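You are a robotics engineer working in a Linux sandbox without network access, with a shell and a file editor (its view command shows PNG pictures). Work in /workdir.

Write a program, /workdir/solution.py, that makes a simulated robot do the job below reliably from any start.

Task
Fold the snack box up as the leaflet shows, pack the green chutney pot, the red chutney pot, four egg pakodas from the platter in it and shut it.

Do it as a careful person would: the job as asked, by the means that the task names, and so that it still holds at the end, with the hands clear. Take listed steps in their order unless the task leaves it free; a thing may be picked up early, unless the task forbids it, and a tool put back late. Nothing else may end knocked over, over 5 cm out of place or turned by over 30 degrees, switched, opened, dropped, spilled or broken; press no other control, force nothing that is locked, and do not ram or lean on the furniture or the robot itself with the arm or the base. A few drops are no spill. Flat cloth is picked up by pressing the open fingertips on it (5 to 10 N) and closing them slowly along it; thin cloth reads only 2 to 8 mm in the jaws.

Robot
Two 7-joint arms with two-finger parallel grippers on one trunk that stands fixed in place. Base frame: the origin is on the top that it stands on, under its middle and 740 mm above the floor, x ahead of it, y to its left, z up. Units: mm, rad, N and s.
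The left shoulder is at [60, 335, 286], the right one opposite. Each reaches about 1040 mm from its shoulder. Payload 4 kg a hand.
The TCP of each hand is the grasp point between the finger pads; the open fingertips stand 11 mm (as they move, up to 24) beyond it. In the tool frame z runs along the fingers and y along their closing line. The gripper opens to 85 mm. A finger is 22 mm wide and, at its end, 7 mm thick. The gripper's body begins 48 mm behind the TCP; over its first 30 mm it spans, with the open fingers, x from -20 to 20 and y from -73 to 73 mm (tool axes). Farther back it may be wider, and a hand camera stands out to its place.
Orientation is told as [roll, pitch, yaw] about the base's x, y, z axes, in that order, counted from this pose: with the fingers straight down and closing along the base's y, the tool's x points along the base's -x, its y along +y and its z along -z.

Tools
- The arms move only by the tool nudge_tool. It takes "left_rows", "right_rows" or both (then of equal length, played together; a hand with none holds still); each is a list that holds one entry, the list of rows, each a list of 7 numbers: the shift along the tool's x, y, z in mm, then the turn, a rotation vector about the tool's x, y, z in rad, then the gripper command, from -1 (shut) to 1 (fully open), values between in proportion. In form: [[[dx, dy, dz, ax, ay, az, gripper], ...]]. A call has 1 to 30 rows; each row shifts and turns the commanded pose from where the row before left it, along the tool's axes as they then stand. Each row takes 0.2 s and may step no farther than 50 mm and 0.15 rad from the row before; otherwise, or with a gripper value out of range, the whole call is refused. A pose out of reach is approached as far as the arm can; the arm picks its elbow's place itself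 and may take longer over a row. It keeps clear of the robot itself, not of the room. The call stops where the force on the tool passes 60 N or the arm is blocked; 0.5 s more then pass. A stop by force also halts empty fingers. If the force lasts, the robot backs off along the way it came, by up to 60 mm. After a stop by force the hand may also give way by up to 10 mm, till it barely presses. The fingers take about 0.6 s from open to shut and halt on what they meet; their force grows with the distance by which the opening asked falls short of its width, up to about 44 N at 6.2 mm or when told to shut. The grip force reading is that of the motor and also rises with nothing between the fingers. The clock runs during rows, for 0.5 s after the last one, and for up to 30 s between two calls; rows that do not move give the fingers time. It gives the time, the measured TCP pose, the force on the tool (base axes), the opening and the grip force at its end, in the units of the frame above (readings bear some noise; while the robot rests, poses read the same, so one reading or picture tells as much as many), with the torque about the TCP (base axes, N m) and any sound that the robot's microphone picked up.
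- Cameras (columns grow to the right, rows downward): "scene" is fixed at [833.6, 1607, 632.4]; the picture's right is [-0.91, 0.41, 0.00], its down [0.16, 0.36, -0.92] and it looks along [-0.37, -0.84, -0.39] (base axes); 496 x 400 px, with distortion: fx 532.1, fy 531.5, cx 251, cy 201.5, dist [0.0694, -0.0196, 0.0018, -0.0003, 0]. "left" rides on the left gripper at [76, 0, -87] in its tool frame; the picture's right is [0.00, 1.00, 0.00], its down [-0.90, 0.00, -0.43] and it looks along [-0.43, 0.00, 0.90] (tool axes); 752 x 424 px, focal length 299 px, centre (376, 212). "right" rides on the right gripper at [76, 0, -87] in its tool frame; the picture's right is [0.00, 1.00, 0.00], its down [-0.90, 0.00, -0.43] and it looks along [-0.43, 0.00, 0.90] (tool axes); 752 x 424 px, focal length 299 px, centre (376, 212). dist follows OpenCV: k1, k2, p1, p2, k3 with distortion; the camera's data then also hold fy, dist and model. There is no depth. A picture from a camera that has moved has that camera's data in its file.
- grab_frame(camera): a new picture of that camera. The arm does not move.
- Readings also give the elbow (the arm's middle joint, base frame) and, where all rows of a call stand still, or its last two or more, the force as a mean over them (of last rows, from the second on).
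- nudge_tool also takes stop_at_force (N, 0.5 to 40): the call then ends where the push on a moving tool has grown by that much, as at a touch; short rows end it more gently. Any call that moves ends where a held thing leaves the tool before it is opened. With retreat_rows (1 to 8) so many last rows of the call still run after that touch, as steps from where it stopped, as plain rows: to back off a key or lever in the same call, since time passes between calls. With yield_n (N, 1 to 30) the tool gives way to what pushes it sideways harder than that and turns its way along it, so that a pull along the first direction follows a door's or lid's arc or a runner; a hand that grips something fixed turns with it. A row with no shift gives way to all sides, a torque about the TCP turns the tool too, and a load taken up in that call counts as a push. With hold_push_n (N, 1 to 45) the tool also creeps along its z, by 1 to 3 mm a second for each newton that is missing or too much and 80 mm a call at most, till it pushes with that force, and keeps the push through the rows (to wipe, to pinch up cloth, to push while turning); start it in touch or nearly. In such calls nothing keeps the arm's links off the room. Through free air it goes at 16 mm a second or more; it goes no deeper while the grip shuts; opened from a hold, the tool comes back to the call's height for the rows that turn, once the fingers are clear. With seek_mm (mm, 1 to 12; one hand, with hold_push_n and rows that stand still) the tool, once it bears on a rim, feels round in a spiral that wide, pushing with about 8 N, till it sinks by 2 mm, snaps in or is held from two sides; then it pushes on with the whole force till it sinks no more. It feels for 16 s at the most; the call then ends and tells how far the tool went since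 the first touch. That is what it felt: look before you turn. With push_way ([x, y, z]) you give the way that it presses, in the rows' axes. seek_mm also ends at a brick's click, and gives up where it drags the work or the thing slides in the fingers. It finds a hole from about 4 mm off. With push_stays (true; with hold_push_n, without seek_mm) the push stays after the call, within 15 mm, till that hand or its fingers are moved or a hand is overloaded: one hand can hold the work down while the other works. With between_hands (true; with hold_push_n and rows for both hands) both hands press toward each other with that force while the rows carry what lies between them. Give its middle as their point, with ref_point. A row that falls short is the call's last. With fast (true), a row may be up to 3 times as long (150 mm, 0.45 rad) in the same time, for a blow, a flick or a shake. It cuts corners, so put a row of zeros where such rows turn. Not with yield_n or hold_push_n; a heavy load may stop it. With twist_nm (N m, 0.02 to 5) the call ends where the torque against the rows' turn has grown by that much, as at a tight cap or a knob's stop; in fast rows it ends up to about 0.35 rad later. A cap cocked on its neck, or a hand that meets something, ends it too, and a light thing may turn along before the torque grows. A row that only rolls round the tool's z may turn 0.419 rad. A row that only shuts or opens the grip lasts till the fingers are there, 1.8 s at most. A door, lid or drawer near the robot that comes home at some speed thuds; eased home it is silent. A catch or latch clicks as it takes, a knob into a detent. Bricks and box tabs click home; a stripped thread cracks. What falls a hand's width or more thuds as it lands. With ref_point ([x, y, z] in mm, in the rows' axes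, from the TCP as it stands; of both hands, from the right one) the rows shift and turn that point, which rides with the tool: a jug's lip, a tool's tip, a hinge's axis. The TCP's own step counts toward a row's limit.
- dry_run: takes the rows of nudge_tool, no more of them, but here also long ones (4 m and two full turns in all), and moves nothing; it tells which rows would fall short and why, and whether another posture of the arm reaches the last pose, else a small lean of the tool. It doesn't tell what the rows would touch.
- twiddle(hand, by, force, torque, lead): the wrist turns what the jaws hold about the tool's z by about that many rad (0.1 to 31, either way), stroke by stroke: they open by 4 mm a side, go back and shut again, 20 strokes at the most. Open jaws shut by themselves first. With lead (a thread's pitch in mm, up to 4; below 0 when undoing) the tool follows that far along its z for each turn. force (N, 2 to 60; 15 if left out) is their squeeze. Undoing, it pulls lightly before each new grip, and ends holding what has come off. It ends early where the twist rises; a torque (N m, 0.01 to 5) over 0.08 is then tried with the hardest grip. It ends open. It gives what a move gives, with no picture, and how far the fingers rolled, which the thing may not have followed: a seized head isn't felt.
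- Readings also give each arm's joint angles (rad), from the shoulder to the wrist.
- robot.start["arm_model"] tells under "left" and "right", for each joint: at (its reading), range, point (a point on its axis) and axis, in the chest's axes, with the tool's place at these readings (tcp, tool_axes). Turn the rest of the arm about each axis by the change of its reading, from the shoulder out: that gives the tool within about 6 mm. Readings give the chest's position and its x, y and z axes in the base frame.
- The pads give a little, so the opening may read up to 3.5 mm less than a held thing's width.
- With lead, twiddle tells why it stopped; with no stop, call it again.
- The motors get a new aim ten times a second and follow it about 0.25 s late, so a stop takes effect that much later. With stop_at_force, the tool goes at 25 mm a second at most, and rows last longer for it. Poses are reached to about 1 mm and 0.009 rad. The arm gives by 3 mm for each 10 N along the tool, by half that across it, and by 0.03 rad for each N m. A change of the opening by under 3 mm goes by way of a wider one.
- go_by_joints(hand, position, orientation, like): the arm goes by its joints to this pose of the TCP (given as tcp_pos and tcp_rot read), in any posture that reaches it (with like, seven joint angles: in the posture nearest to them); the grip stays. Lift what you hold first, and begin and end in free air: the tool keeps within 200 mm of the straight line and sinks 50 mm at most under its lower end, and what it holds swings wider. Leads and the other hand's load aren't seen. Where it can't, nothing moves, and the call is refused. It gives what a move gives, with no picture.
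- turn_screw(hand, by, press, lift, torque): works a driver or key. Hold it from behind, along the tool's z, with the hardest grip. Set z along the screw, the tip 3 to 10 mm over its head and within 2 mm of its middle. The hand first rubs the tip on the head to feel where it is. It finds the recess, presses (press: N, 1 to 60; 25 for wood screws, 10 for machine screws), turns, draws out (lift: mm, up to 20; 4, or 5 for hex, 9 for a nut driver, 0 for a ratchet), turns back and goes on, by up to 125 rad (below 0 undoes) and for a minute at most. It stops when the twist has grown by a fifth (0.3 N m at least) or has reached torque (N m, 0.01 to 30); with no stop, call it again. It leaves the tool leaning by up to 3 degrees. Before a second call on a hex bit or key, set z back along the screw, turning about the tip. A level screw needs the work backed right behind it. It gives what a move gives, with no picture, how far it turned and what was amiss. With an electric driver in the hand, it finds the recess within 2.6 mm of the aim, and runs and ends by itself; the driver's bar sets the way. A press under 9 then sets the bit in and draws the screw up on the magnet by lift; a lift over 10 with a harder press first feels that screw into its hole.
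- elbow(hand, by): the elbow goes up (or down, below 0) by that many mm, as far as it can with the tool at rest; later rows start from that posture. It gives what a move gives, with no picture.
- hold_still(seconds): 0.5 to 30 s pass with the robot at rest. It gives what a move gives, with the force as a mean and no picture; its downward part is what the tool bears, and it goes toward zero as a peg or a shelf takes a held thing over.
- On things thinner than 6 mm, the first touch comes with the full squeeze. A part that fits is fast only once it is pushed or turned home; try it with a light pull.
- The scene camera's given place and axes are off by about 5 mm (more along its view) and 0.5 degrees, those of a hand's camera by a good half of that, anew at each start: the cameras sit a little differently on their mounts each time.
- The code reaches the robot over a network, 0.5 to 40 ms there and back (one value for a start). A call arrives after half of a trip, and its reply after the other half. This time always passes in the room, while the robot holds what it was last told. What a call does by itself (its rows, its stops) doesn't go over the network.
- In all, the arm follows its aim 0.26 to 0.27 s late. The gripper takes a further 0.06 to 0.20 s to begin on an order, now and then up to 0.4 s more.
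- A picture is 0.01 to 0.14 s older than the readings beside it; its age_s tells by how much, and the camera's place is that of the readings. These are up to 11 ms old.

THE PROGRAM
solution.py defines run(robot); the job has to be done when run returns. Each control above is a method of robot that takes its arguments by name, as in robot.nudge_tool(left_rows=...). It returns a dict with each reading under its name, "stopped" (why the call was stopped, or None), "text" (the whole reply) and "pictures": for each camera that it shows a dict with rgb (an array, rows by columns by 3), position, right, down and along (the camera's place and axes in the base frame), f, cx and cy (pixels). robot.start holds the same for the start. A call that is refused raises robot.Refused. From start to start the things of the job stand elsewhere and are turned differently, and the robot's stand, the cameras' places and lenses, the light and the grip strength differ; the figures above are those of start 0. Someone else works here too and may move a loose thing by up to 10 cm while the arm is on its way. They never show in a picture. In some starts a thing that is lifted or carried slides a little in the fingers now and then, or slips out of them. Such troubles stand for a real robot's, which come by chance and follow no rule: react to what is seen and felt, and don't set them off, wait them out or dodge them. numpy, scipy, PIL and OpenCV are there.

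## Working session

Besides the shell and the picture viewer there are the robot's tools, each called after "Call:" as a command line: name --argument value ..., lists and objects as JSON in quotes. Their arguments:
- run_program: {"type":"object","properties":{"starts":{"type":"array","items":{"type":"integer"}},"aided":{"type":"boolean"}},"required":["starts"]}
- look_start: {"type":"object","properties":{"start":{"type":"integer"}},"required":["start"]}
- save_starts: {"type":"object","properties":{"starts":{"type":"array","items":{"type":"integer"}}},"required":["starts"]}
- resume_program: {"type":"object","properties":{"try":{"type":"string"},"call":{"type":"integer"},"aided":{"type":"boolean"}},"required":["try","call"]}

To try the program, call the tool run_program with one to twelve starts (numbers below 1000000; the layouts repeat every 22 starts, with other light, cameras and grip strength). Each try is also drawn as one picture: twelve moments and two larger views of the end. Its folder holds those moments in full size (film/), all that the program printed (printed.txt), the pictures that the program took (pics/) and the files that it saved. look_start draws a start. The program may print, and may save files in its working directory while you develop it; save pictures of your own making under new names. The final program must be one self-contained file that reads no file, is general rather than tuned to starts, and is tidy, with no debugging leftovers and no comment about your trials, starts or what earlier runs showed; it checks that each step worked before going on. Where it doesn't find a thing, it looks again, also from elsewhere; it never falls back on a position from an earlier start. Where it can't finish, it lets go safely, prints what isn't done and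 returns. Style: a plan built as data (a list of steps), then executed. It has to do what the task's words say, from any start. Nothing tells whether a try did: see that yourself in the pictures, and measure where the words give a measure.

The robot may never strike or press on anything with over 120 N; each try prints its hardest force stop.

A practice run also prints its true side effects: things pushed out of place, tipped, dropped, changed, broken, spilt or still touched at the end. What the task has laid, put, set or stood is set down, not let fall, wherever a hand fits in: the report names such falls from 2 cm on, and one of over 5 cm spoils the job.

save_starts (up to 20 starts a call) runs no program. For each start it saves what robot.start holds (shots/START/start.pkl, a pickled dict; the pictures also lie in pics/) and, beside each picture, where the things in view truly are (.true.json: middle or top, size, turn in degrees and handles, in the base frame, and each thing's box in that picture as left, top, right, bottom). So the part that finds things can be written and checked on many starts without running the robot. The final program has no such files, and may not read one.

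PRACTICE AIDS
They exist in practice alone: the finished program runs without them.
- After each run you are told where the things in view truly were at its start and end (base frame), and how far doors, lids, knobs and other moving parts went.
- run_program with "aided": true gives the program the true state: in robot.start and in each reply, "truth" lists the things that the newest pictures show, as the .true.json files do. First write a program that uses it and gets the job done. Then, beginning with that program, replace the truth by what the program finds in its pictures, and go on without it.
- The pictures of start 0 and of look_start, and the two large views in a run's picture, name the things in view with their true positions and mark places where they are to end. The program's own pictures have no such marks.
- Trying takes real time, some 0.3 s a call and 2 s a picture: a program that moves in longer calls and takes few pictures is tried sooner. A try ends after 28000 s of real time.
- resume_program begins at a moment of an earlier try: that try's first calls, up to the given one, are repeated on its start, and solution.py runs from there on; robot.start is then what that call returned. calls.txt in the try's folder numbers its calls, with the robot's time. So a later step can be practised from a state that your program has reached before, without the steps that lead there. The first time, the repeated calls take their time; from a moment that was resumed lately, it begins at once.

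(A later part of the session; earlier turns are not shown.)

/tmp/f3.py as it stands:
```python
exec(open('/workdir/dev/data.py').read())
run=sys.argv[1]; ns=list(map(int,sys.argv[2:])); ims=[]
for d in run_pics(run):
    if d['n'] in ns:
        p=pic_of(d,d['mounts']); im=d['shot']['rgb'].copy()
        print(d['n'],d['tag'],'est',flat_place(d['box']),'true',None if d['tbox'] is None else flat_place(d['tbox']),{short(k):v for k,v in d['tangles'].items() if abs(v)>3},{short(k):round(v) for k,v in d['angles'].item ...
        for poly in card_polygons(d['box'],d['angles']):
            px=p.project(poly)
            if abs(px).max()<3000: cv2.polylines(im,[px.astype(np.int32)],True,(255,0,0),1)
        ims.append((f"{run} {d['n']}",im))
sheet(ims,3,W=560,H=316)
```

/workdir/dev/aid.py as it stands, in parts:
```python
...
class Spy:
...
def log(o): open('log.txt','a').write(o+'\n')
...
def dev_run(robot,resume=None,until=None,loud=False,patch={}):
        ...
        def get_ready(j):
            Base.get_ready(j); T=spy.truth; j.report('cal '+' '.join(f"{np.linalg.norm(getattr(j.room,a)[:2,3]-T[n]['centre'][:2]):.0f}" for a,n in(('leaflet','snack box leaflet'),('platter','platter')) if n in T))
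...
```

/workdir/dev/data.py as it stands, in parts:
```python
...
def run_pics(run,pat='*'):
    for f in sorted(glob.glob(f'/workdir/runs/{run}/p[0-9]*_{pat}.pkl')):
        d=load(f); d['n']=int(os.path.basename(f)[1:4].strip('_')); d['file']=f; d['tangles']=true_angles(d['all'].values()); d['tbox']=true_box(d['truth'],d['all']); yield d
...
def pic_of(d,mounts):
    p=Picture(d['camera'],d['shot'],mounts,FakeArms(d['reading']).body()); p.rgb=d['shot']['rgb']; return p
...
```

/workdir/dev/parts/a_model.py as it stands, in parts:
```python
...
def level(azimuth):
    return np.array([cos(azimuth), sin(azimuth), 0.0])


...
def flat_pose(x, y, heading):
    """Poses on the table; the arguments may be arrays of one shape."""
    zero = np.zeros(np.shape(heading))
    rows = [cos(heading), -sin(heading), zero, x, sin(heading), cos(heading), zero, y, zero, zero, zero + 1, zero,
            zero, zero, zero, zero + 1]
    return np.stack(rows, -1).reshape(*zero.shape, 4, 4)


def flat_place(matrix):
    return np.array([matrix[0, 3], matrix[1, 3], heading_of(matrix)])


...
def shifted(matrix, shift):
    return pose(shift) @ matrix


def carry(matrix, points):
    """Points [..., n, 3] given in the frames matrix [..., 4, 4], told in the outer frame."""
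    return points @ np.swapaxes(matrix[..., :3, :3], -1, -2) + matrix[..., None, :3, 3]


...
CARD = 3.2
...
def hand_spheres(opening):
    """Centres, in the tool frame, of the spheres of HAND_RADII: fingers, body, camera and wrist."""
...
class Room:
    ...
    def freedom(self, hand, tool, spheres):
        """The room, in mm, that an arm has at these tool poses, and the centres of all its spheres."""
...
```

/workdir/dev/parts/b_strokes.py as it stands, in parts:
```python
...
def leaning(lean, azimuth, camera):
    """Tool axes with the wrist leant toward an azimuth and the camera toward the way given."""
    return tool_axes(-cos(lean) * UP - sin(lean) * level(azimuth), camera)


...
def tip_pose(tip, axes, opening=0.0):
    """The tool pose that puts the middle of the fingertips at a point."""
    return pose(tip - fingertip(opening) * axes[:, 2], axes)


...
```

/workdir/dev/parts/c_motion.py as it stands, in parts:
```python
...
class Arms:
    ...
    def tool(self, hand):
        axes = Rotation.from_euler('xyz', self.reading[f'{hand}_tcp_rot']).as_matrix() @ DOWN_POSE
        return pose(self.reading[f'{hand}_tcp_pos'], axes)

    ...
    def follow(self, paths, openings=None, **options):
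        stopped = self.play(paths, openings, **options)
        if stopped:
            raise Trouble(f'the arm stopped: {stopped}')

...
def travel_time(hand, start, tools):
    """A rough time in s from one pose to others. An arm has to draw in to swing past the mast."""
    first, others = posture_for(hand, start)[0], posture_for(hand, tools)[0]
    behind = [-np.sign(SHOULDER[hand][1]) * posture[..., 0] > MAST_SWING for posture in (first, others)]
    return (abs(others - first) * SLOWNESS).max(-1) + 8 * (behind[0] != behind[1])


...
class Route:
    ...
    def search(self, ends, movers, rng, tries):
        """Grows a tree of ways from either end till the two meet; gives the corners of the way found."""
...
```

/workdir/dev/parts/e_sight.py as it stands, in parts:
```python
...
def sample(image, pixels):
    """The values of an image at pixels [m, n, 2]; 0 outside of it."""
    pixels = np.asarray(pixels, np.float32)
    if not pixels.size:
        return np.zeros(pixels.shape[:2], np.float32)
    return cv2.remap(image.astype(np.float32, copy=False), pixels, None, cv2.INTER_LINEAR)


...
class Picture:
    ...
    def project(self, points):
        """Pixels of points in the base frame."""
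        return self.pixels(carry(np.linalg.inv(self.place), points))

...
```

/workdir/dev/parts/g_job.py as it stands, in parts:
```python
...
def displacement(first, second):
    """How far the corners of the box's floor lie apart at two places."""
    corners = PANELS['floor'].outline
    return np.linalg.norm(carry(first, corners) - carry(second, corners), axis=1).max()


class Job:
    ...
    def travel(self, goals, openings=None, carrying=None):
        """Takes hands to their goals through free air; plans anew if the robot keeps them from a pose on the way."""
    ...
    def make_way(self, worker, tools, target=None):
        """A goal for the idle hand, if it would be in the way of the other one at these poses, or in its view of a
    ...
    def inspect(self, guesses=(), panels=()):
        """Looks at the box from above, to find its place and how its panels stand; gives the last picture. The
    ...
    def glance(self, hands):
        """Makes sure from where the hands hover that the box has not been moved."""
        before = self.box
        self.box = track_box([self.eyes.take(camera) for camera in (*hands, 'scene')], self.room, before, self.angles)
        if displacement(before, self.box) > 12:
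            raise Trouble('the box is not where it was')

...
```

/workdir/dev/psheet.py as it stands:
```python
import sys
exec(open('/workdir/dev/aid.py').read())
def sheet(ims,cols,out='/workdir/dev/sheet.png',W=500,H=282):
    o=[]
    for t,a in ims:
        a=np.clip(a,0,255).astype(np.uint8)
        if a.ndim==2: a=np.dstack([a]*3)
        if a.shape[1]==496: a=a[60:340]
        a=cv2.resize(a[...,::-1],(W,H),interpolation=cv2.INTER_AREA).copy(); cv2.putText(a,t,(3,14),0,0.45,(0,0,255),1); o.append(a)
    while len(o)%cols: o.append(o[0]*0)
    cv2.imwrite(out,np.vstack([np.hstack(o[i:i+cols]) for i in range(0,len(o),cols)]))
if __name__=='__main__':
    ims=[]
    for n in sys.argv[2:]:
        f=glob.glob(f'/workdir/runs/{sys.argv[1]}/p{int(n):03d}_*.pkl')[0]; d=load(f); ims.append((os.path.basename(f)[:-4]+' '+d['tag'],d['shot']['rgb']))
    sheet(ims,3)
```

View /workdir/dev/sheet.png

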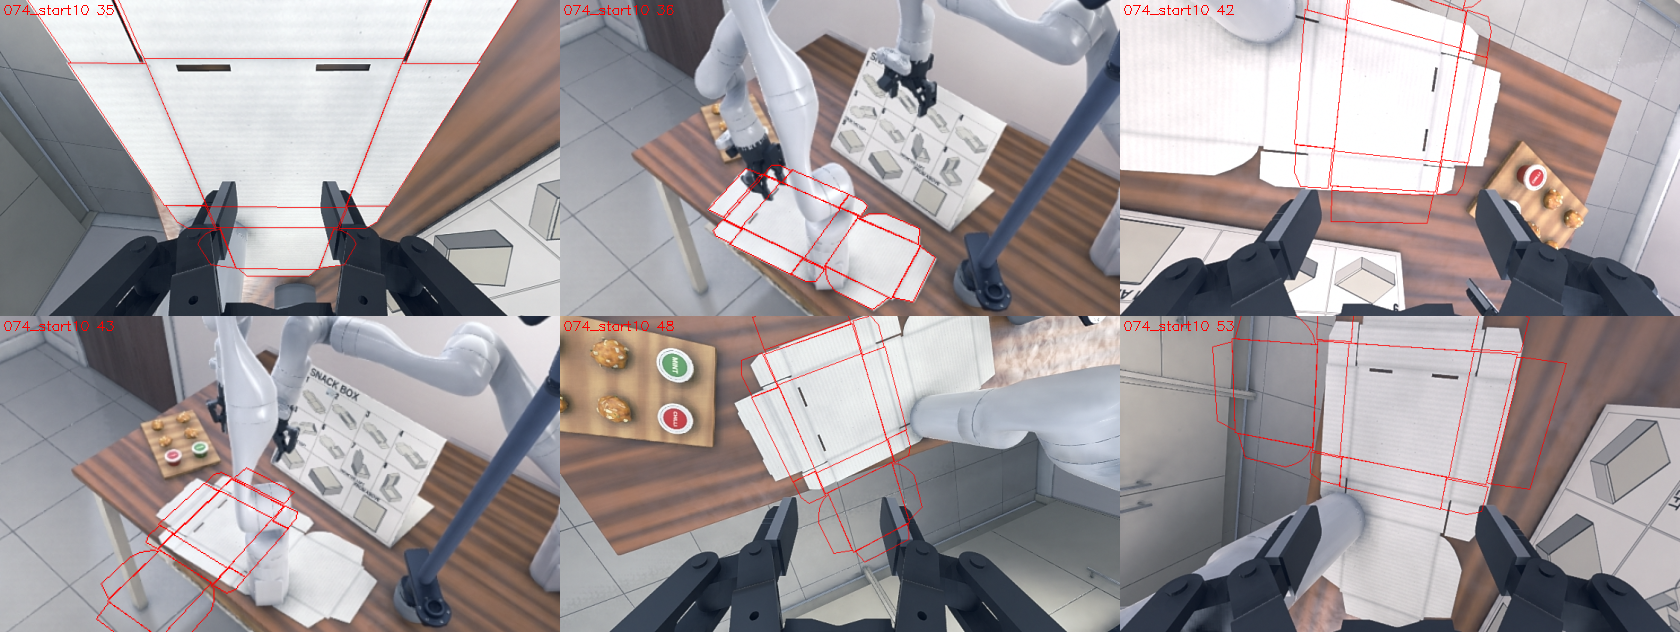

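```bash
cd /workdir; grep -n "STAND\b\|^MAST\b\|^MAST " -A2 dev/parts/a_model.py | head -20; cut -c1-300 runs/074_start1/printed.txt | head -4; tail -1 runs/074_start1/printed.txt | cut -c1-400;  dev/lg 074_start1 30 75 | cut -c1-100; ls runs/074_start1 | grep '^p0' | tr '\n' ' '; sed -n '/^def sliding_grips/,/^def /p' dev/parts/b_strokes.py
```

```text
203:STAND = np.array([[x, y, z, r] for x, y, z, r in
204-                  [(0, 0, 25, 52), (42, 0, 60, 36), (-60, 0, 60, 42), (-130, 0, 860, 85)]
205-                  + [(-0.22 * z, 0, z, 38) for z in range(120, 800, 60)]
--
208:MAST = STAND[(STAND[:, 1] == 0) & (STAND[:, 2] > 250)]
209-
210-
--
338:                       sphere_gap(grip, HAND_RADII, STAND[:, :3], STAND[:, 3]) - 10,
339-                       sphere_gap(arm[..., 1:, :], ARM_RADII[1:], MAST[:, :3], MAST[:, 3])], 0)
340-        return room, whole
--
353:            feet = STAND[STAND[:, 2] < 200]
354-            stand = (np.linalg.norm(spots[..., :2] - feet[:, :2], axis=-1) - feet[:, 3]).min(-1)
355-            self.maps = loose, np.minimum(loose, stand)
raise the left wall: the hands have no room there
raise the left wall: the hands have no room there
get set: the box is not to be seen
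get set: the box is not to be seen
@35 cal 2:  | @51 move 195,141,-96:  | @58 recover:  | @75 move 256,444,142:  e253 | @90 recover:  e254 [t350, 557s]
#30 t65 elbo0 | R -20,-64,141 F1,-0,-0 w85 g0 de62  right hand OOR: row 1
#32 t67 n1 | R -18,-61,143 F0,-0,-0 w85 g0 de63 
#33 t68 elbo0 | R -18,-61,143 F-0,0,0 w85 g0 de61  right hand OOR: row 1
@35 cal 2:  t68 [136s]
#36 t87 n5 | R -1,-29,112 F0,1,-0 w50 g0 de14 
#37 t88 n5 | R 21,-10,91 F0,0,0 w50 g0 de34 
#38 t90 n5 | R 38,-1,76 F-0,-0,0 w50 g0 de94 
#39 t91 elbo0 | R 39,-1,76 F1,-0,0 w50 g0 de66  right hand OOR: row 1
#40 t92 n1 | R 41,1,73 F0,-1,0 w50 g0 de78 
#41 t93 elbo0 | R 41,1,73 F-1,0,0 w50 g0 de60  right hand OOR: row 1
#44 t94 n4 | R 40,1,4 F1,-0,0 w50 g0 de57 
#45 t95 elbo0 | R 40,0,4 F0,0,-0 w50 g0 de57  right hand OOR: row 1
#46 t98 n8 | R -27,47,3 F1,0,8 w49 g0 de52 
#47 t99 n5 | R 40,3,25 F0,0,-0 w50 g0 de50 
#48 t101 n4 | R 41,15,192 F-0,-1,0 w50 g0 de10 
#49 t102 n1 | R 51,16,233 F0,-1,-0 w50 g0 de3 
@51 move 195,141,-96:  t102 [187s]
#52 t106 n1 | L 48,248,262 F-1,-0,0 w86 g0 de18 
#53 t106 n1 | R 16,32,246 F-1,-1,-0 w50 g0 de2 
#54 t108 n6 | L -56,242,203 F-0,0,0 w86 g0 de47 | R 21,8,237 F-1,0,0 w50 g0 de17 
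#55 t110 n4 | L -120,220,168 F0,0,1 w86 g0 de64 | R 24,-8,233 F0,-0,-0 w50 g0 de30 
#56 t111 elbo0 | L -120,220,169 F-0,-0,0 w86 g0 de44  left hand OOR: row 1
@58 recover:  t111 [204s]
#59 t128 n7 | L 2,87,110 F-1,0,0 w50 g0 de17 | R -23,-183,296 F-1,0,-0 w50 g0 de14 
#60 t130 n5 | L 42,0,77 F-0,-0,-0 w50 g0 de43 | R -24,-269,318 F-0,0,-0 w50 g0 de7 
#63 t132 n4 | L 40,2,7 F0,1,1 w50 g0 de38 
#64 t138 n28 | L -229,86,7 F4,0,11 w51 g4 de2 
#65 t141 n18 | L -345,85,6 F1,-1,4 w48 g1 de15 LT15l
#66 t146 n18 | L -418,47,7 F1,2,12 w49 g4 de45 
#67 t147 n13 | L -418,21,7 F-1,-1,4 w53 g4 de45 LT5l
#68 t150 n9 | L -413,-80,6 F1,4,10 w51 g4 de60 
#69 t150 elbo0 | L -413,-81,6 F-1,4,9 w51 g3 de55  left hand OOR: row 1
#70 t152 n5 | L 40,0,28 F0,0,1 w50 g0 de56 
#71 t153 elbo0 | L 39,0,28 F0,1,-0 w50 g0 de59  left hand OOR: row 1
#72 t156 n8 | L 153,25,272 F-1,0,0 w50 g0 de33 | R -297,23,338 F-1,0,-0 w50 g0 de11 
#73 t159 n9 | L 132,263,237 F-1,0,0 w50 g0 de48 | R -85,-63,215 F-1,1,0 w50 g0 de8 
@75 move 256,444,142:  e253 t159 [289s]
p002_left.pkl p003_scene.pkl p010_left.pkl p012_left.pkl p013_scene.pkl p025_right.pkl p031_right.pkl p034_right.pkl p035_scene.pkl p042_right.pkl p043_scene.pkl p050_right.pkl p051_scene.pkl p057_right.pkl p058_scene.pkl p061_left.pkl p062_scene.pkl p074_right.pkl p075_scene.pkl p079_right.pkl p080_scene.pkl p086_left.pkl p087_scene.pkl p089_left.pkl p090_scene.pkl p095_left.pkl p096_scene.pkl def sliding_grips(angles, depth):
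    """Ways to pinch one of the standing walls from above, to slide the box by it. With no wall up yet, the open
    fingertips press on the floor instead."""
    spots = [([u, 86.5 * sv, 54.6], U) for side, sv in (('left', -1), ('right', 1)) for u in (-42, 42)
             if angles.get(f'{side} wall', 0) > 80]
    if angles.get('wall top', 0) > 80:
        spots += [([88, v, 56.5], V) for v in (-40, 40)]
    paths, costs = [], []
    for (spot, along), lean, side in product(spots, (0, -24, 24), (1, -1)):
        axes = tool_axes(-cos(lean) * UP - sin(lean) * along, side * along)
        paths.append([tip_pose(spot + rise * UP + depth * axes[:, 2], axes) for rise in (depth + 18, 0)])
        costs.append(0.15 * abs(lean))
    for u, azimuth, lean in product(() if spots else (-40, 40), range(0, 360, 90), (0, -20, 20)):
        axes = leaning(lean, azimuth, level(azimuth))
        paths.append([tip_pose([u, 0, CARD + tip_reach(axes, UP) + rise], axes, HOLD_OPENING) for rise in (20, 0)])
        costs.append(0.15 * abs(lean))
    ways = Choices(np.array(paths), np.full(2, PINCH_OPENING if spots else HOLD_OPENING), np.array(costs))
    return ways.clear_of([angles], {'left wall', 'right wall', *family('front wall')} if spots else ())


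def holding_choices(name='floor'):
```

```bash
cd /workdir; sed -n 203,208p dev/parts/a_model.py; python /tmp/f3.py 074_start1 43 50 51 74 75 87
```

```text
STAND = np.array([[x, y, z, r] for x, y, z, r in
                  [(0, 0, 25, 52), (42, 0, 60, 36), (-60, 0, 60, 42), (-130, 0, 860, 85)]
                  + [(-0.22 * z, 0, z, 38) for z in range(120, 800, 60)]
                  + [(60, y, z, 50) for y in (-330, 330) for z in (20, 70, 120, 170)]
                  + [(60, y, z, 66) for y in (-330, 330) for z in (230, 286)]], float)
MAST = STAND[(STAND[:, 1] == 0) & (STAND[:, 2] > 250)]
43 glance est [162.8 112.6 -95.9] true [163.1 112.9 -96. ] {} {}
50 inspect est [ 225.5  172.8 -108. ] true [194.9 140.9 -96.5] {} {}
51 inspect est [ 225.5  172.8 -108. ] true [194.9 140.9 -96.5] {} {}
74 inspect est [155.1 520.2  83.3] true [257.3 443.2 -37.4] {} {'lw': -1}
75 inspect est [155.1 520.2  83.3] true [257.3 443.2 -37.4] {} {'lw': -1}
87 recover recover inspect est [255.8 443.5 142.3] true [257.4 443.2 -37.6] {} {'lw': 1}
```

View /workdir/dev/sheet.png

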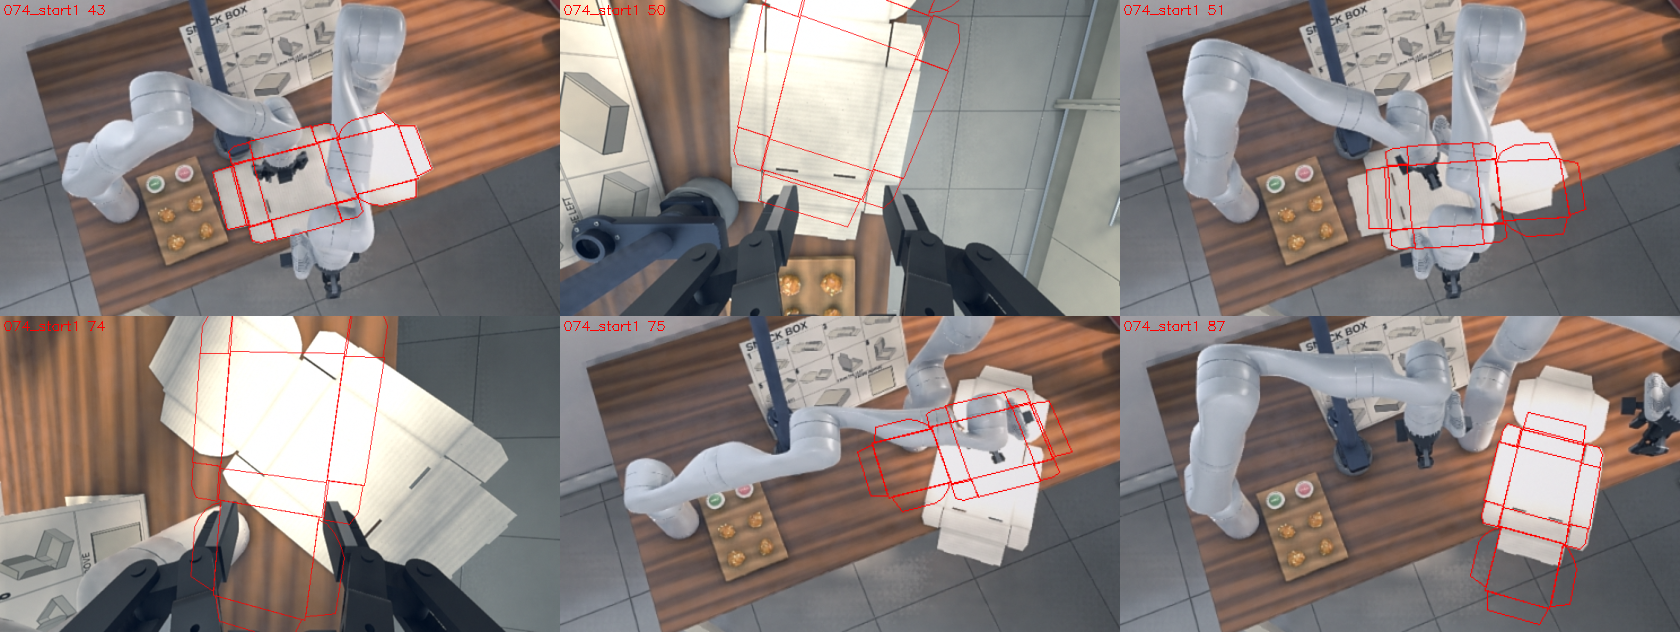

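```bash
cd /workdir; for f in runs/*/log.txt; do grep -A1 '^@.* cal' <(grep '^@' $f) | grep move | sed "s|^|$f |"; done | cut -c1-120; ls runs | awk -F_ '{print $1}' | sort -u | tr '\n' ' '; ls dev; sed -n '/^def holding_choices/,/^def /p' dev/parts/b_strokes.py
```

```text
runs/062_start13/log.txt @22 move 280,427,19:  t52 [95s]
runs/062_start3/log.txt @22 move 285,368,54:  t58 [96s]
runs/062_start4/log.txt @22 move 179,-120,73:  t51 [92s]
runs/071_start11/log.txt @26 move 236,401,52:  t68 [108s]
runs/071_start14/log.txt @28 move 263,439,48:  t74 [112s]
runs/071_start2/log.txt @27 move 261,439,60:  t69 [106s]
runs/071_start7/log.txt @30 move 263,389,38:  t69 [108s]
runs/074_start1/log.txt @51 move 195,141,-96:  t102 [187s]
runs/074_start12/log.txt @37 move 278,358,46:  t73 [145s]
runs/074_start15/log.txt @47 move 261,408,62:  t88 [163s]
runs/074_start16/log.txt @50 move 258,421,54:  t115 [231s]
runs/074_start17/log.txt @43 move 283,400,48:  t86 [158s]
runs/074_start26/log.txt @53 move 186,-100,73:  t94 [169s]
runs/074_start6/log.txt @52 move 269,394,25:  t113 [203s]
runs/074_start9/log.txt @51 move 125,-167,87:  t95 [166s]
003 004 005 006 007 008 009 010 011 012 013 014 016 017 018 019 020 021 022 023 024 025 026 027 028 029 030 031 032 033 034 035 036 037 038 039 040 041 042 043 044 045 046 047 048 049 050 051 052 053 054 055 056 057 058 059 060 061 062 063 064 065 066 067 068 069 070 071 072 073 074 __pycache__
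aid.py
angles.py
base.py
blank.png
box.png
crops.py
data.py
elb.py
fake.py
kin.py
leaf0.png
leaf1.png
leaf2.png
leaf3.png
leaf4.png
leaf5.png
lg
lib.py
lid.py
lifts.py
log.sh
old
ov.py
pack.py
parts
plot.png
psheet.py
s1.py
s2.py
s3.py
scenes0.png
scenes1.png
sheet.png
sheet.py
sheet2.png
showlog.py
swivel.py
t1.py
t2.py
t3.py
top0.png
top1.png
v.png
def holding_choices(name='floor'):
    """Both fingertips press a panel on the table."""
    outline = PANELS[name].outline
    middle, half = outline.mean(0), np.ptp(outline, axis=0) / 2
    stances = [leaning(0, 0, level(camera)) for camera in range(0, 360, 45)]
    stances += [leaning(lean, azimuth, side * level(azimuth))
                for lean, azimuth, side in product((15, 28, 40), range(0, 360, 30), (1, -1))]
    paths, costs = [], []
    for du, dv, axes in product((-54, -27, 0, 27, 54), (-50, -25, 0, 25, 50), stances):
        if all(abs(d) + tip_reach(axes, way, HOLD_OPENING) < half @ way - 9 for d, way in ((du, U), (dv, V))):
            tip = middle + [du, dv, CARD / 2 + tip_reach(axes, UP)]
            paths.append([tip_pose(tip, axes, HOLD_OPENING)])
            costs.append(lean_cost(np.degrees(np.arccos(min(1, -axes[2, 2])))))
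    return Choices(np.array(paths), np.array([HOLD_OPENING]), np.array(costs))


# ---------------------------------------------------------------- who does a stroke, and how

ENOUGH_ROOM = 22.0
BODY_RADII = np.r_[HAND_RADII, ARM_RADII]


@dataclass
class Pick:
    score: float
    room: float
    hand: str
    work: int
    hold: int = None


class Stroke:
    """One hand's work on the box, with the other hand holding a panel down if one is named."""

    def __init__(self, work, hold=None, force=0.0, line=None, peak=None, dwell=0.0, handover=None, hands=HANDS,
                 sweep=np.zeros((0, 3)), support=PANELS['floor'].outline * 0.7, strut=None):
        """The crease sets for dwell seconds at the moment peak; the holding hand lets go at the moment handover.
        sweep are points of the card that need free room, support those that need the table under them. strut is the
        force on the edge of a flat flap that is to be lifted."""
        self.work, self.hold, self.force, self.peak, self.dwell, self.hands = work, hold, force, peak, dwell, hands
        self.handover, self.sweep, self.support, self.strut = handover, sweep, support, strut
        if hold:
            worker, holder = (carry(ways.keys, ways.spheres) for ways in (work, hold))
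            self.apart = np.array([sphere_gap(way, HAND_RADII, holder, HAND_RADII).min(-1) for way in worker]) - 8
            self.costs = self.work.costs[:, None] + self.hold.costs
            if line is not None:
                tips = carry(hold.keys[:, 0], fingertip(hold.openings[0]) * UP[None])[:, 0]
                offset = abs(self.work.along[:, None] - tips @ line)
                self.apart = np.where(offset < 32, self.apart, -99)
                self.costs = self.costs + 0.15 * offset

    def card_room(self, room, places):
        return np.minimum(room.card_room(places, self.sweep[:0], self.sweep) - 4,
                          room.on_table(carry(places, self.support)))

    def promise(self, room, places):
        """A quick upper bound on the score at many places, from the wrists' reach alone."""
        def reach(hand, ways):
            wrists = ways.keys[..., :3, 3] - WRIST * ways.keys[..., :3, 2]
            shoulders = carry(np.linalg.inv(places), SHOULDER[hand][None])[:, 0]
            spans = np.sqrt((wrists ** 2).sum(-1)[..., None] - 2 * wrists @ shoulders.T + (shoulders ** 2).sum(-1))
            free = np.minimum(np.minimum(spans - SPANS[0], SPANS[1] - spans).min(1), ENOUGH_ROOM)
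            return (free - ways.costs[:, None]).max(0, initial=-999)

        scores = [reach(hand, self.work) + (reach(other(hand), self.hold) - ENOUGH_ROOM if self.hold else 0)
                  for hand in self.hands]
        return np.max(scores, 0) + 3 * np.minimum(self.card_room(room, places), 0)

    def best(self, room, place, extra=None, beat=-np.inf):
        """The best choice of hands and stances with the box at a place, if its score beats the one given.
        extra(hand, tools) adds a cost for getting to the first poses."""
        found = None
        if self.card_room(room, place) < 0:
            return None
        for hand in self.hands:
            tools = place @ self.work.keys
            free, body = room.freedom(hand, tools, self.work.spheres)
            free = np.minimum(free.min(-1), ENOUGH_ROOM)
            costs = extra(hand, tools[:, 0]) if extra else 0 * free
            if (free - self.work.costs - costs).max(initial=-np.inf) <= beat:
                continue
            if self.hold is None:
                scores = free - self.work.costs - costs
                work = int(scores.argmax())
                found, beat = Pick(scores[work], free[work], hand, work), scores[work]
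                continue
            tools = place @ self.hold.keys
            hold_free, hold_body = room.freedom(other(hand), tools, self.hold.spheres)
            costs = self.costs + costs[:, None] + (extra(other(hand), tools[:, 0]) if extra else 0)
            free = np.minimum(np.minimum(free[:, None], hold_free.min(-1)), self.apart)
            scores = free - costs + 3 * np.minimum(free, 0)
            order = np.argsort(-scores, axis=None)[:400]
            for work, hold in zip(*np.unravel_index(order, scores.shape)):
                if scores[work, hold] <= beat:
                    break
                gap = min(free[work, hold],
                          sphere_gap(body[work], BODY_RADII, hold_body[hold], BODY_RADII).min() - 8)
                score = gap - costs[work, hold] + 3 * min(gap, 0)
                if score > beat:
                    found, beat = Pick(score, gap, hand, work, hold), score
        return found
```

```bash
cd /workdir; cat > /tmp/s1.py <<'E'
exec(open('/workdir/dev/data.py').read())
for run in sorted(os.listdir('runs')):
    if run[:3] not in('062','071','074'): continue
    L=open(f'runs/{run}/log.txt').read().split('\n')
    prev=None
    for d in run_pics(run,'scene'):
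        if d['tag'].endswith('inspect') and prev is not None and prev['tag']=='glance' and d['tbox'] is not None and prev['tbox'] is not None and displacement(prev['box'],d['box'])>15:
            rel=lambda M:flat_place(np.linalg.inv(prev['tbox'])@M)
            mid=[l for l in L if l.startswith('#') and prev['n']<int(l.split()[0][1:])<d['n']]
            Fs=[re.search(r'F\S+',l).group(0) for l in mid[1:-2] if 'nudg' in l]
            print(run,d['n'],'flat' if not any(d['angles'].values()) else 'wall','asked',rel(d['box']).round(),'got',rel(d['tbox']).round(),*Fs[:3])
        prev=d
E
python /tmp/s1.py | grep -v wall; python /tmp/s1.py | grep wall | awk 'NR%3==0' | cut -c1-90
```

```text
071_start11 26 flat asked [-53. -61. -42.] got [-17. -15.  -3.] F3,1,5
071_start14 28 flat asked [ 57.  -5. -31.] got [33. 17. -2.] F-2,-1,6 F1,-1,-0
071_start2 27 flat asked [87.  8.  5.] got [54.  7.  3.] F-4,-1,11 F-0,0,-1
071_start7 30 flat asked [ 64.  50. -12.] got [35. 44. -1.] F-2,-2,6 F0,-0,0
074_start1 51 flat asked [-66.  56. -12.] got [-31.  29.  -0.] F1,0,8 F0,0,-0
074_start10 43 flat asked [ 30.  -9. -96.] got [ -4. -18.  -5.] F-1,3,8 F3,2,9
074_start12 37 flat asked [ 29.  -1. -30.] got [16. 13. -3.] F-4,-3,9 F-0,-0,-0
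074_start15 47 flat asked [ 88.  45. -24.] got [51. 46. -1.] F-3,-1,5 F-1,1,0
074_start16 50 flat asked [ -1.   3. -12.] got [ 2.  7. -1.] F-2,3,7 F-0,-1,-0
074_start17 43 flat asked [ 52. -32. -30.] got [25. -4. -3.] F-3,0,7 F-0,0,0 F0,-0,-1
074_start26 53 flat asked [-53. -26. -18.] got [-38. -30.  -7.] F5,4,13 F0,0,1 F-0,1,-2
074_start6 52 flat asked [ 29. -62. -42.] got [ 22. -47.  -6.] F-6,3,15 F1,-1,0
074_start9 51 flat asked [ -6. -56. -30.] got [ -8. -47.  -8.] F1,5,11 F-0,0,1 F-0,1,0
071_start11 212 wall asked [ 63.   3. -11.] got [ 63.   4. -11.] F0,-0,-0 F-1,0,-0
071_start14 211 wall asked [  39.   -6. -114.] got [  36.   -4. -114.] F-0,-0,0 F1,1,1 F1,
071_start2 239 wall asked [-89.   1.  11.] got [-89.   1.  12.] F-0,-1,1 F-0,0,-0
071_start5 188 wall asked [ -48.  -76. -114.] got [ -46.  -75. -113.] F-0,-0,1 F-0,-0,-1 F
071_start7 209 wall asked [ -73.   -3. -151.] got [ -72.   -1. -151.] F0,0,-1 F0,1,1 F-0,0
074_start1 75 wall asked [-372.  -82.  180.] got [-307.   28.   59.] F4,0,11 F1,-1,4 F1,2,
074_start12 229 wall asked [197.  57.  24.] got [196.  57.  24.] F1,-1,0 F-0,-1,-1 F0,0,-0
074_start15 103 wall asked [ 35.  19. -30.] got [ 37.  20. -30.] F-0,-1,0 F0,1,0
074_start15 311 wall asked [-219.   63.  126.] got [-219.   64.  125.] F1,-1,0 F-0,1,-1 F0
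074_start16 91 wall asked [  4.  28. -79.] got [  5.  26. -79.] F-0,-0,-0 F-1,0,-0 F-0,-0,
074_start16 240 wall asked [42.  1.  5.] got [44.  1.  5.] F0,0,0 F1,-1,-0 F0,-0,0
074_start16 361 wall asked [-185.  -14. -150.] got [-186.  -14. -150.] F-0,-0,0 F1,-0,-0 F
074_start17 262 wall asked [-198.   80.  150.] got [-198.   81.  150.] F-0,0,0 F-0,1,0 F1,
074_start18 98 wall asked [-11.  17. -89.] got [-11.  19. -89.] F0,0,-0 F-0,-0,-0 F-0,-0,0
074_start18 399 wall asked [-119.  -12. -174.] got [-120.   -9. -175.] F-1,-1,0 F-1,-1,-1 
074_start26 316 wall asked [110.  55.  18.] got [110.  56.  18.] F-0,-0,1 F1,-0,0 F1,1,-1
074_start6 245 wall asked [ -49.  -22. -109.] got [ -50.  -20. -109.] F-0,0,-0 F0,0,1 F-0,
074_start6 336 wall asked [-230.  -37.  173.] got [-229.  -35.  173.] F0,-0,1 F-0,1,-1 F-1
```

```bash
cd /workdir; cat > /tmp/f4.py <<'E'
exec(open('/workdir/dev/data.py').read())
ims=[]
for run,n in (('074_start10',35),('074_start10',32)):
  for d in run_pics(run):
    if d['n']==n:
        p=pic_of(d,d['mounts']); S=5
        g=np.stack(np.meshgrid(np.arange(-100,100,1/S),np.arange(100,50,-1/S),[CARD]),-1)[:,:,0][...,[1,0,2]]
        px=p.project(carry(d['tbox'],g)).astype(np.float32); im=cv2.remap(d['shot']['rgb'],px,None,cv2.INTER_LINEAR); ims.append(im)
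        m=sample(p.light,px)<-0.5; lab,k=ndimage.label(m)
        for i in range(1,k+1):
            q=g[lab==i]
            if len(q)>500: print(n,q.min(0),q.max(0))
cv2.imwrite('dev/sheet.png',np.vstack(ims)[...,::-1])
E
python /tmp/f4.py; sed -n '/^PANELS/,/^def family/p' dev/parts/a_model.py | head -50; sed -n '/^def fingertip/,/^def hand_sph/p' dev/parts/a_model.py;  sed -n '1,/^def folding_corners/p' dev/parts/b_strokes.py
```

```text
35 [ 89.2 -88.8   3.2] [100.  -86.    3.2]
35 [89.6 85.8  3.2] [100.   88.8   3.2]
35 [83.  29.   3.2] [87.6 65.2  3.2]
35 [ 83.  -65.4   3.2] [ 87.4 -29.    3.2]
32 [ 85.4 -86.2   3.2] [100.  -83.6   3.2]
32 [86.8 89.8  3.2] [100.   92.6   3.2]
32 [80.8 32.2  3.2] [85.4 68.8  3.2]
32 [ 80.  -62.4   3.2] [ 84.4 -26.4   3.2]
PANELS = make_panels()
LOCKED = {'front wall': 90, 'wall top': 85, 'inner wall': 95, 'left front ear': 90, 'right front ear': 90}


@lru_cache(4000)
def crease_move(name, angle):
    panel = PANELS[name]
    axes = turn(np.cross(panel.out, UP), angle)
    return pose(panel.hinge - axes @ panel.hinge, axes)


def panel_frames(angles):
    """For each panel, the move that takes it from the flat blank to where the crease angles put it."""
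    frames = {'floor': np.eye(4)}
    for name, panel in PANELS.items():
        if panel.parent:
            frames[name] = frames[panel.parent] @ crease_move(name, angles.get(name, 0))
    return frames


def family(name):
def fingertip(opening):
    """How far the fingertips stand beyond the TCP."""
    return np.sqrt(57.06 ** 2 - (opening / 2 - 6.5) ** 2) - 33.36


def hand_spheres(opening):


# ---------------------------------------------------------------- strokes: hand paths in the box frame

STRUT_FORCE = 17.0      # push along a flat flap that lets friction lift its edge
BEARING = 6             # the moment of a lifting stroke at which the fingers bear on that edge
HOLD_OPENING, PINCH_OPENING, LIGHT_PINCH = 50.0, 32.0, 2.5
HOVER = 72.0            # fingertip height that clears the standing walls


def leaning(lean, azimuth, camera):
    """Tool axes with the wrist leant toward an azimuth and the camera toward the way given."""
    return tool_axes(-cos(lean) * UP - sin(lean) * level(azimuth), camera)


def lean_cost(lean):
    return 0.15 * abs(lean) + 0.6 * max(abs(lean) - 34, 0)


def tip_reach(axes, way, opening=0.0):
    """How far the corners of the fingertips stand out from their middle along a way."""
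    return FINGER_HALF_WIDTH * abs(axes[:, 0] @ way) + (opening / 2 + FINGER_THICKNESS) * abs(axes[:, 1] @ way)


def tip_pose(tip, axes, opening=0.0):
    """The tool pose that puts the middle of the fingertips at a point."""
    return pose(tip - fingertip(opening) * axes[:, 2], axes)


def give(axes, force):
    """How far beyond the fingertip's place the aim has to lie for it to push with a force."""
    along = axes[:, 2] * (axes[:, 2] @ force)
    return GIVE_ALONG * along + GIVE_ACROSS * (force - along)


def corner_path(panel, along, axes, corners):
    """Poses that lead the shut fingers' inner lower corner through (distance from the crease, height) pairs."""
    origin = panel.hinge * [1, 1, 0] + along * np.cross(panel.out, UP)
    offset = tip_reach(axes, panel.out) * panel.out + tip_reach(axes, UP) * UP
    return np.array([tip_pose(origin + d * panel.out + z * UP + offset, axes) for d, z in corners])


def lifting_corners(width, until, force=STRUT_FORCE, step=4.0):
    """The fingers come down beside a flat flap, bear on its edge and take it up by friction."""
    corners = [(width + 7, 30), (width + 7, 10), (width + 7, -1), (width + 2, -2), (width - 0.3 * force, -3.5)]
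    for angle in np.arange(0, until + 0.1, step):
        corners.append(((width - GIVE_ACROSS * force) * cos(angle),
                        (width - GIVE_ALONG * force) * sin(angle) - 0.18 * force * cos(angle)))
    return corners


def face_corner(radius, angle):
    """A point on the outer face of a flap that stands at an angle."""
    return radius * cos(angle) + CARD / 2 * sin(angle), CARD / 2 + radius * sin(angle) - CARD / 2 * cos(angle)


def folding_corners(width, start, until):
```

View /workdir/dev/sheet.png

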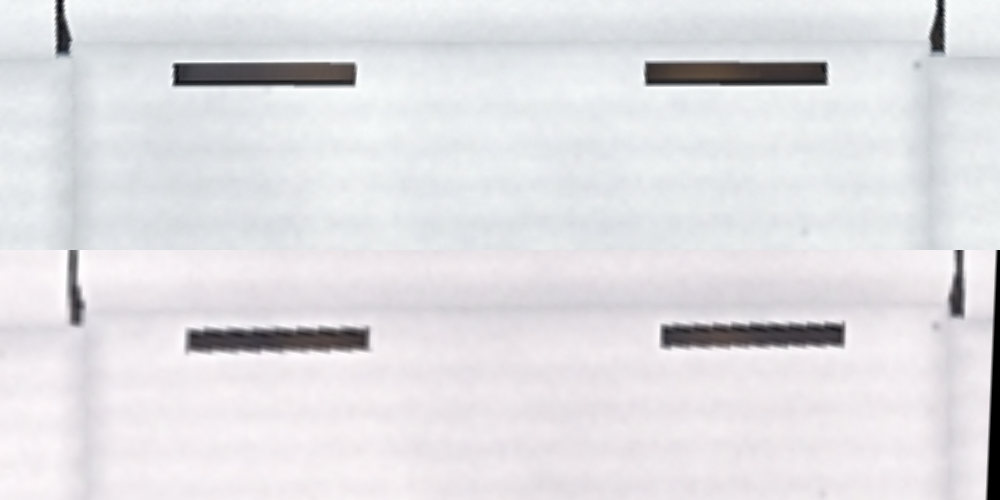

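```bash
cd /workdir; cat > solution.py <<'E'
exec(open('/workdir/dev/aid.py').read())
def trial(j):
    a=j.arms; j.get_ready()
    for lean,close,depth,mv in ((30,72,5,(10,0,-15)),(30,50,5,(0,15,15)),(18,50,5,(10,-20,-15)),(30,50,2,(-20,10,20))):
        opts=[]
        for hand,az,side in product(HANDS,(0,180),(1,-1)):
            axes=leaning(lean,az,side*level(az)); corner=-np.sign(axes[2,0])*FINGER_HALF_WIDTH*axes[:,0]
            t=tip_pose(np.array([85.2,0,CARD])-corner,axes,72)
            opts.append((j.room.freedom(hand,(j.box@t)[None],hand_spheres(72))[0][0].clip(-99,15)-travel_time(hand,a.tool(hand),(j.box@t)[None])[0],hand,t))
        _,hand,t=max(opts,key=lambda o:o[0]); log(f'~{lean} {close} {depth} {mv} {hand} {_:.0f}')
        j.travel({hand:shifted(j.box@t,70*UP),**j.make_way(hand,(j.box@t)[None])},{hand:72}); j.glance([hand]); B=j.box
        a.follow({hand:[shifted(B@t,z*UP) for z in(20,5,0,-2,-depth,-depth)]})
        if close<70: a.follow({hand:[shifted(B@t,-depth*UP)]*4},{hand:close})
        P=np.array([B@flat_pose(*(np.array(mv)*s)) for s in np.linspace(0,1,9)])
        a.follow({hand:shifted(P,-depth*UP)@t})
        a.follow({hand:[shifted(P[-1]@t,z*UP) for z in(0,0,0,20,70)]},{hand:72})
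        j.inspect(); log(f'~asked {mv} got {flat_place(np.linalg.inv(B)@j.box)}')
    j.todo=[]
def run(robot):
    dev_run(robot,patch={'work':trial})
E
```

```text
(no output)
```

Call:
run_program --starts '[10]' --aided true

```text
start 10: the program ran to its end; ended at 120 s after 78 calls; force stops 0; side effects: none; picture: runs/075_start10/film.png
truly, at the start (base frame, mm): snack box middle [219.0, 415.0, 2.0], turned 147.0 degrees; green chutney pot middle [506.0, 503.0, 26.0], turned 111.0 degrees; snack box inside top [218.0, 413.0, 3.0], turned 147.0 degrees; red chutney pot middle [478.0, 576.0, 26.0], turned 111.0 degrees; egg pakoda middle [556.0, 606.0, 25.0], turned 141.0 degrees; egg pakoda middle [585.0, 534.0, 25.0], turned 71.0 degrees; egg pakoda middle [656.0, 561.0, 25.0], turned -69.0 degrees; egg pakoda middle [627.0, 634.0, 25.0], turned 1.0 degrees; snack box left front ear middle [378.0, 452.0, 2.0], turned to -0.0 degrees (shut 90.0, open 0.0); snack box wall top middle [299.0, 539.0, 2.0], turned to -0.0 degrees (shut 90.0, open 0.0); snack box inner wall middle [315.0, 564.0, 2.0], turned to -0.0 degrees (shut 90.0, open 0.0); snack box front wall middle [283.0, 514.0, 2.0], turned to -0.0 degrees (shut 90.0, open 0.0); snack box left side middle [314.0, 353.0, 2.0], turned to -0.0 degrees (shut 90.0, open 0.0); platter middle [565.0, 568.0, 6.0], turned 111.0 degrees; snack box right front ear middle [188.0, 575.0, 2.0], turned to -0.0 degrees (shut 90.0, open 0.0); snack box leaflet middle [374.0, 97.0, 133.0], turned -139.0 degrees
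truly, at the end (base frame, mm): snack box middle [219.0, 421.0, 2.0], turned 158.0 degrees; green chutney pot middle [506.0, 503.0, 26.0], turned 111.0 degrees; snack box inside top [218.0, 419.0, 3.0], turned 158.0 degrees; red chutney pot middle [478.0, 576.0, 26.0], turned 111.0 degrees; egg pakoda middle [556.0, 606.0, 25.0], turned 141.0 degrees; egg pakoda middle [585.0, 534.0, 25.0], turned 71.0 degrees; egg pakoda middle [656.0, 561.0, 25.0], turned -69.0 degrees; egg pakoda middle [627.0, 634.0, 25.0], turned 1.0 degrees; snack box inner wall middle [284.0, 586.0, 2.0], turned to -0.0 degrees (shut 90.0, open 0.0); snack box left front ear middle [367.0, 489.0, 2.0], turned to 0.0 degrees (shut 90.0, open 0.0); snack box wall top middle [273.0, 559.0, 2.0], turned to -0.0 degrees (shut 90.0, open 0.0); platter middle [565.0, 568.0, 6.0], turned 111.0 degrees; snack box left back ear middle [281.0, 270.0, 2.0], turned to 0.1 degrees (shut 90.0, open 0.0); snack box left side middle [324.0, 379.0, 2.0], turned to 0.0 degrees (shut 90.0, open 0.0); snack box front wall middle [262.0, 531.0, 2.0], turned to 0.3 degrees (shut 90.0, open 0.0); snack box back wall middle [176.0, 311.0, 2.0], turned to 0.0 degrees (shut 90.0, open 0.0)
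truly, parts that move: snack box left front ear turns from 90 (shut) to 0 (open) degrees: -0 at the start, -0 to 0.1 on the way, 0 at the end; snack box wall top turns from 90 (shut) to 0 (open) degrees: -0 at the start, -0 to -0 on the way, -0 at the end; snack box inner wall turns from 90 (shut) to 0 (open) degrees: -0 at the start, -0 to -0 on the way, -0 at the end; snack box front wall turns from 90 (shut) to 0 (open) degrees: -0 at the start, -0 to 0.3 on the way, 0.3 at the end; snack box left side turns from 90 (shut) to 0 (open) degrees: -0 at the start, -0 to 0.1 on the way, 0 at the end; snack box right front ear turns from 90 (shut) to 0 (open) degrees: -0 at the start, -0 to 0.1 on the way, 0.1 at the end; snack box right side turns from 90 (shut) to 0 (open) degrees: -0 at the start, -0 to 0.1 on the way, 0.1 at the end; snack box left lid wing turns from 90 (shut) to 0 (open) degrees: 0 at the start, 0 to 0.1 on the way, 0.1 at the end
The box is folded, packed and shut.
@33 cal 4 1:  [t120, 240s]
```

```bash
cd /workdir; sed -n '/^~/,$p' runs/075_start10/log.txt | grep -v elbo | cut -c1-75
```

```text
~30 72 5 (10, 0, -15) left 14
#34 t64 nudg7 | L 74,-2,78 F-0,1,-1 w73 g0 de23 
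#37 t66 nudg7 | L 76,-1,7 F1,1,12 w73 g4 de20 
#38 t68 nudg9 | L 81,-18,7 F-2,3,11 w74 g3 de15 
#39 t69 nudg6 | L 82,-20,8 F0,0,2 w72 g0 de17 LT4l
#40 t70 nudg3 | L 83,-19,78 F1,-0,-0 w72 g0 de18 
#41 t72 nudg4 | L 244,-139,165 F-1,0,-1 w72 g0 de6 | R -14,-168,183 F0,0,-0
~asked (10, 0, -15) got [ 9.9 -2.2 -9. ]
~30 50 5 (0, 15, 15) left 14
#44 t74 nudg4 | L 75,3,76 F0,0,0 w72 g0 de19 
#47 t76 nudg7 | L 78,2,6 F1,0,9 w73 g2 de18 
#48 t78 nudg4 | L 78,-0,6 F3,-4,19 w58 g37 de22 
#49 t80 nudg9 | L 75,33,6 F3,-7,21 w58 g37 de27 
#50 t82 nudg6 | L 75,37,77 F-0,-0,1 w72 g0 de29 
#51 t84 nudg5 | L 227,136,107 F-1,1,-0 w72 g0 de37 | R -37,-79,191 F0,-0,1 
#52 t86 nudg4 | L 328,252,163 F0,1,0 w72 g0 de38 | R -57,-14,242 F-0,0,-0 w
~asked (0, 15, 15) got [ 1.5 13.6 13.7]
~18 50 5 (10, -20, -15) left 14
#56 t92 nudg8 | L 72,1,77 F-1,-0,0 w72 g0 de25 | R -225,-68,327 F-1,0,-0 w8
#60 t96 nudg7 | L 73,2,6 F-2,3,11 w73 g3 de26 
#61 t98 nudg4 | L 75,1,5 F2,-1,20 w57 g32 de22 
#62 t100 nudg9 | L 82,-36,5 F-0,6,20 w57 g33 de18 
#63 t103 nudg6 | L 80,-39,76 F-1,-0,1 w72 g0 de19 
#64 t105 nudg8 | L 208,166,167 F0,-0,-0 w72 g0 de4 | R -49,-29,240 F-1,-0,-
~asked (10, -20, -15) got [  8.9 -20.  -12.6]
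~30 50 2 (-20, 10, 20) left 14
#67 t108 nudg6 | L 77,-2,77 F0,0,0 w72 g0 de66 | R -104,-175,169 F0,-1,-1 w
#71 t111 nudg7 | L 77,-1,6 F-0,0,6 w72 g1 de59 
#73 t114 nudg4 | L 77,-1,6 F2,3,14 w58 g37 de36 
#74 t116 nudg9 | L 53,32,7 F3,-4,11 w58 g35 de44 
#75 t118 nudg6 | L 53,35,78 F-0,1,-0 w72 g0 de44 
#76 t120 nudg5 | L 261,-9,166 F-0,-0,1 w72 g0 de26 | R -56,-77,229 F0,1,0 w
~asked (-20, 10, 20) got [-19.5   6.9  18.7]
```

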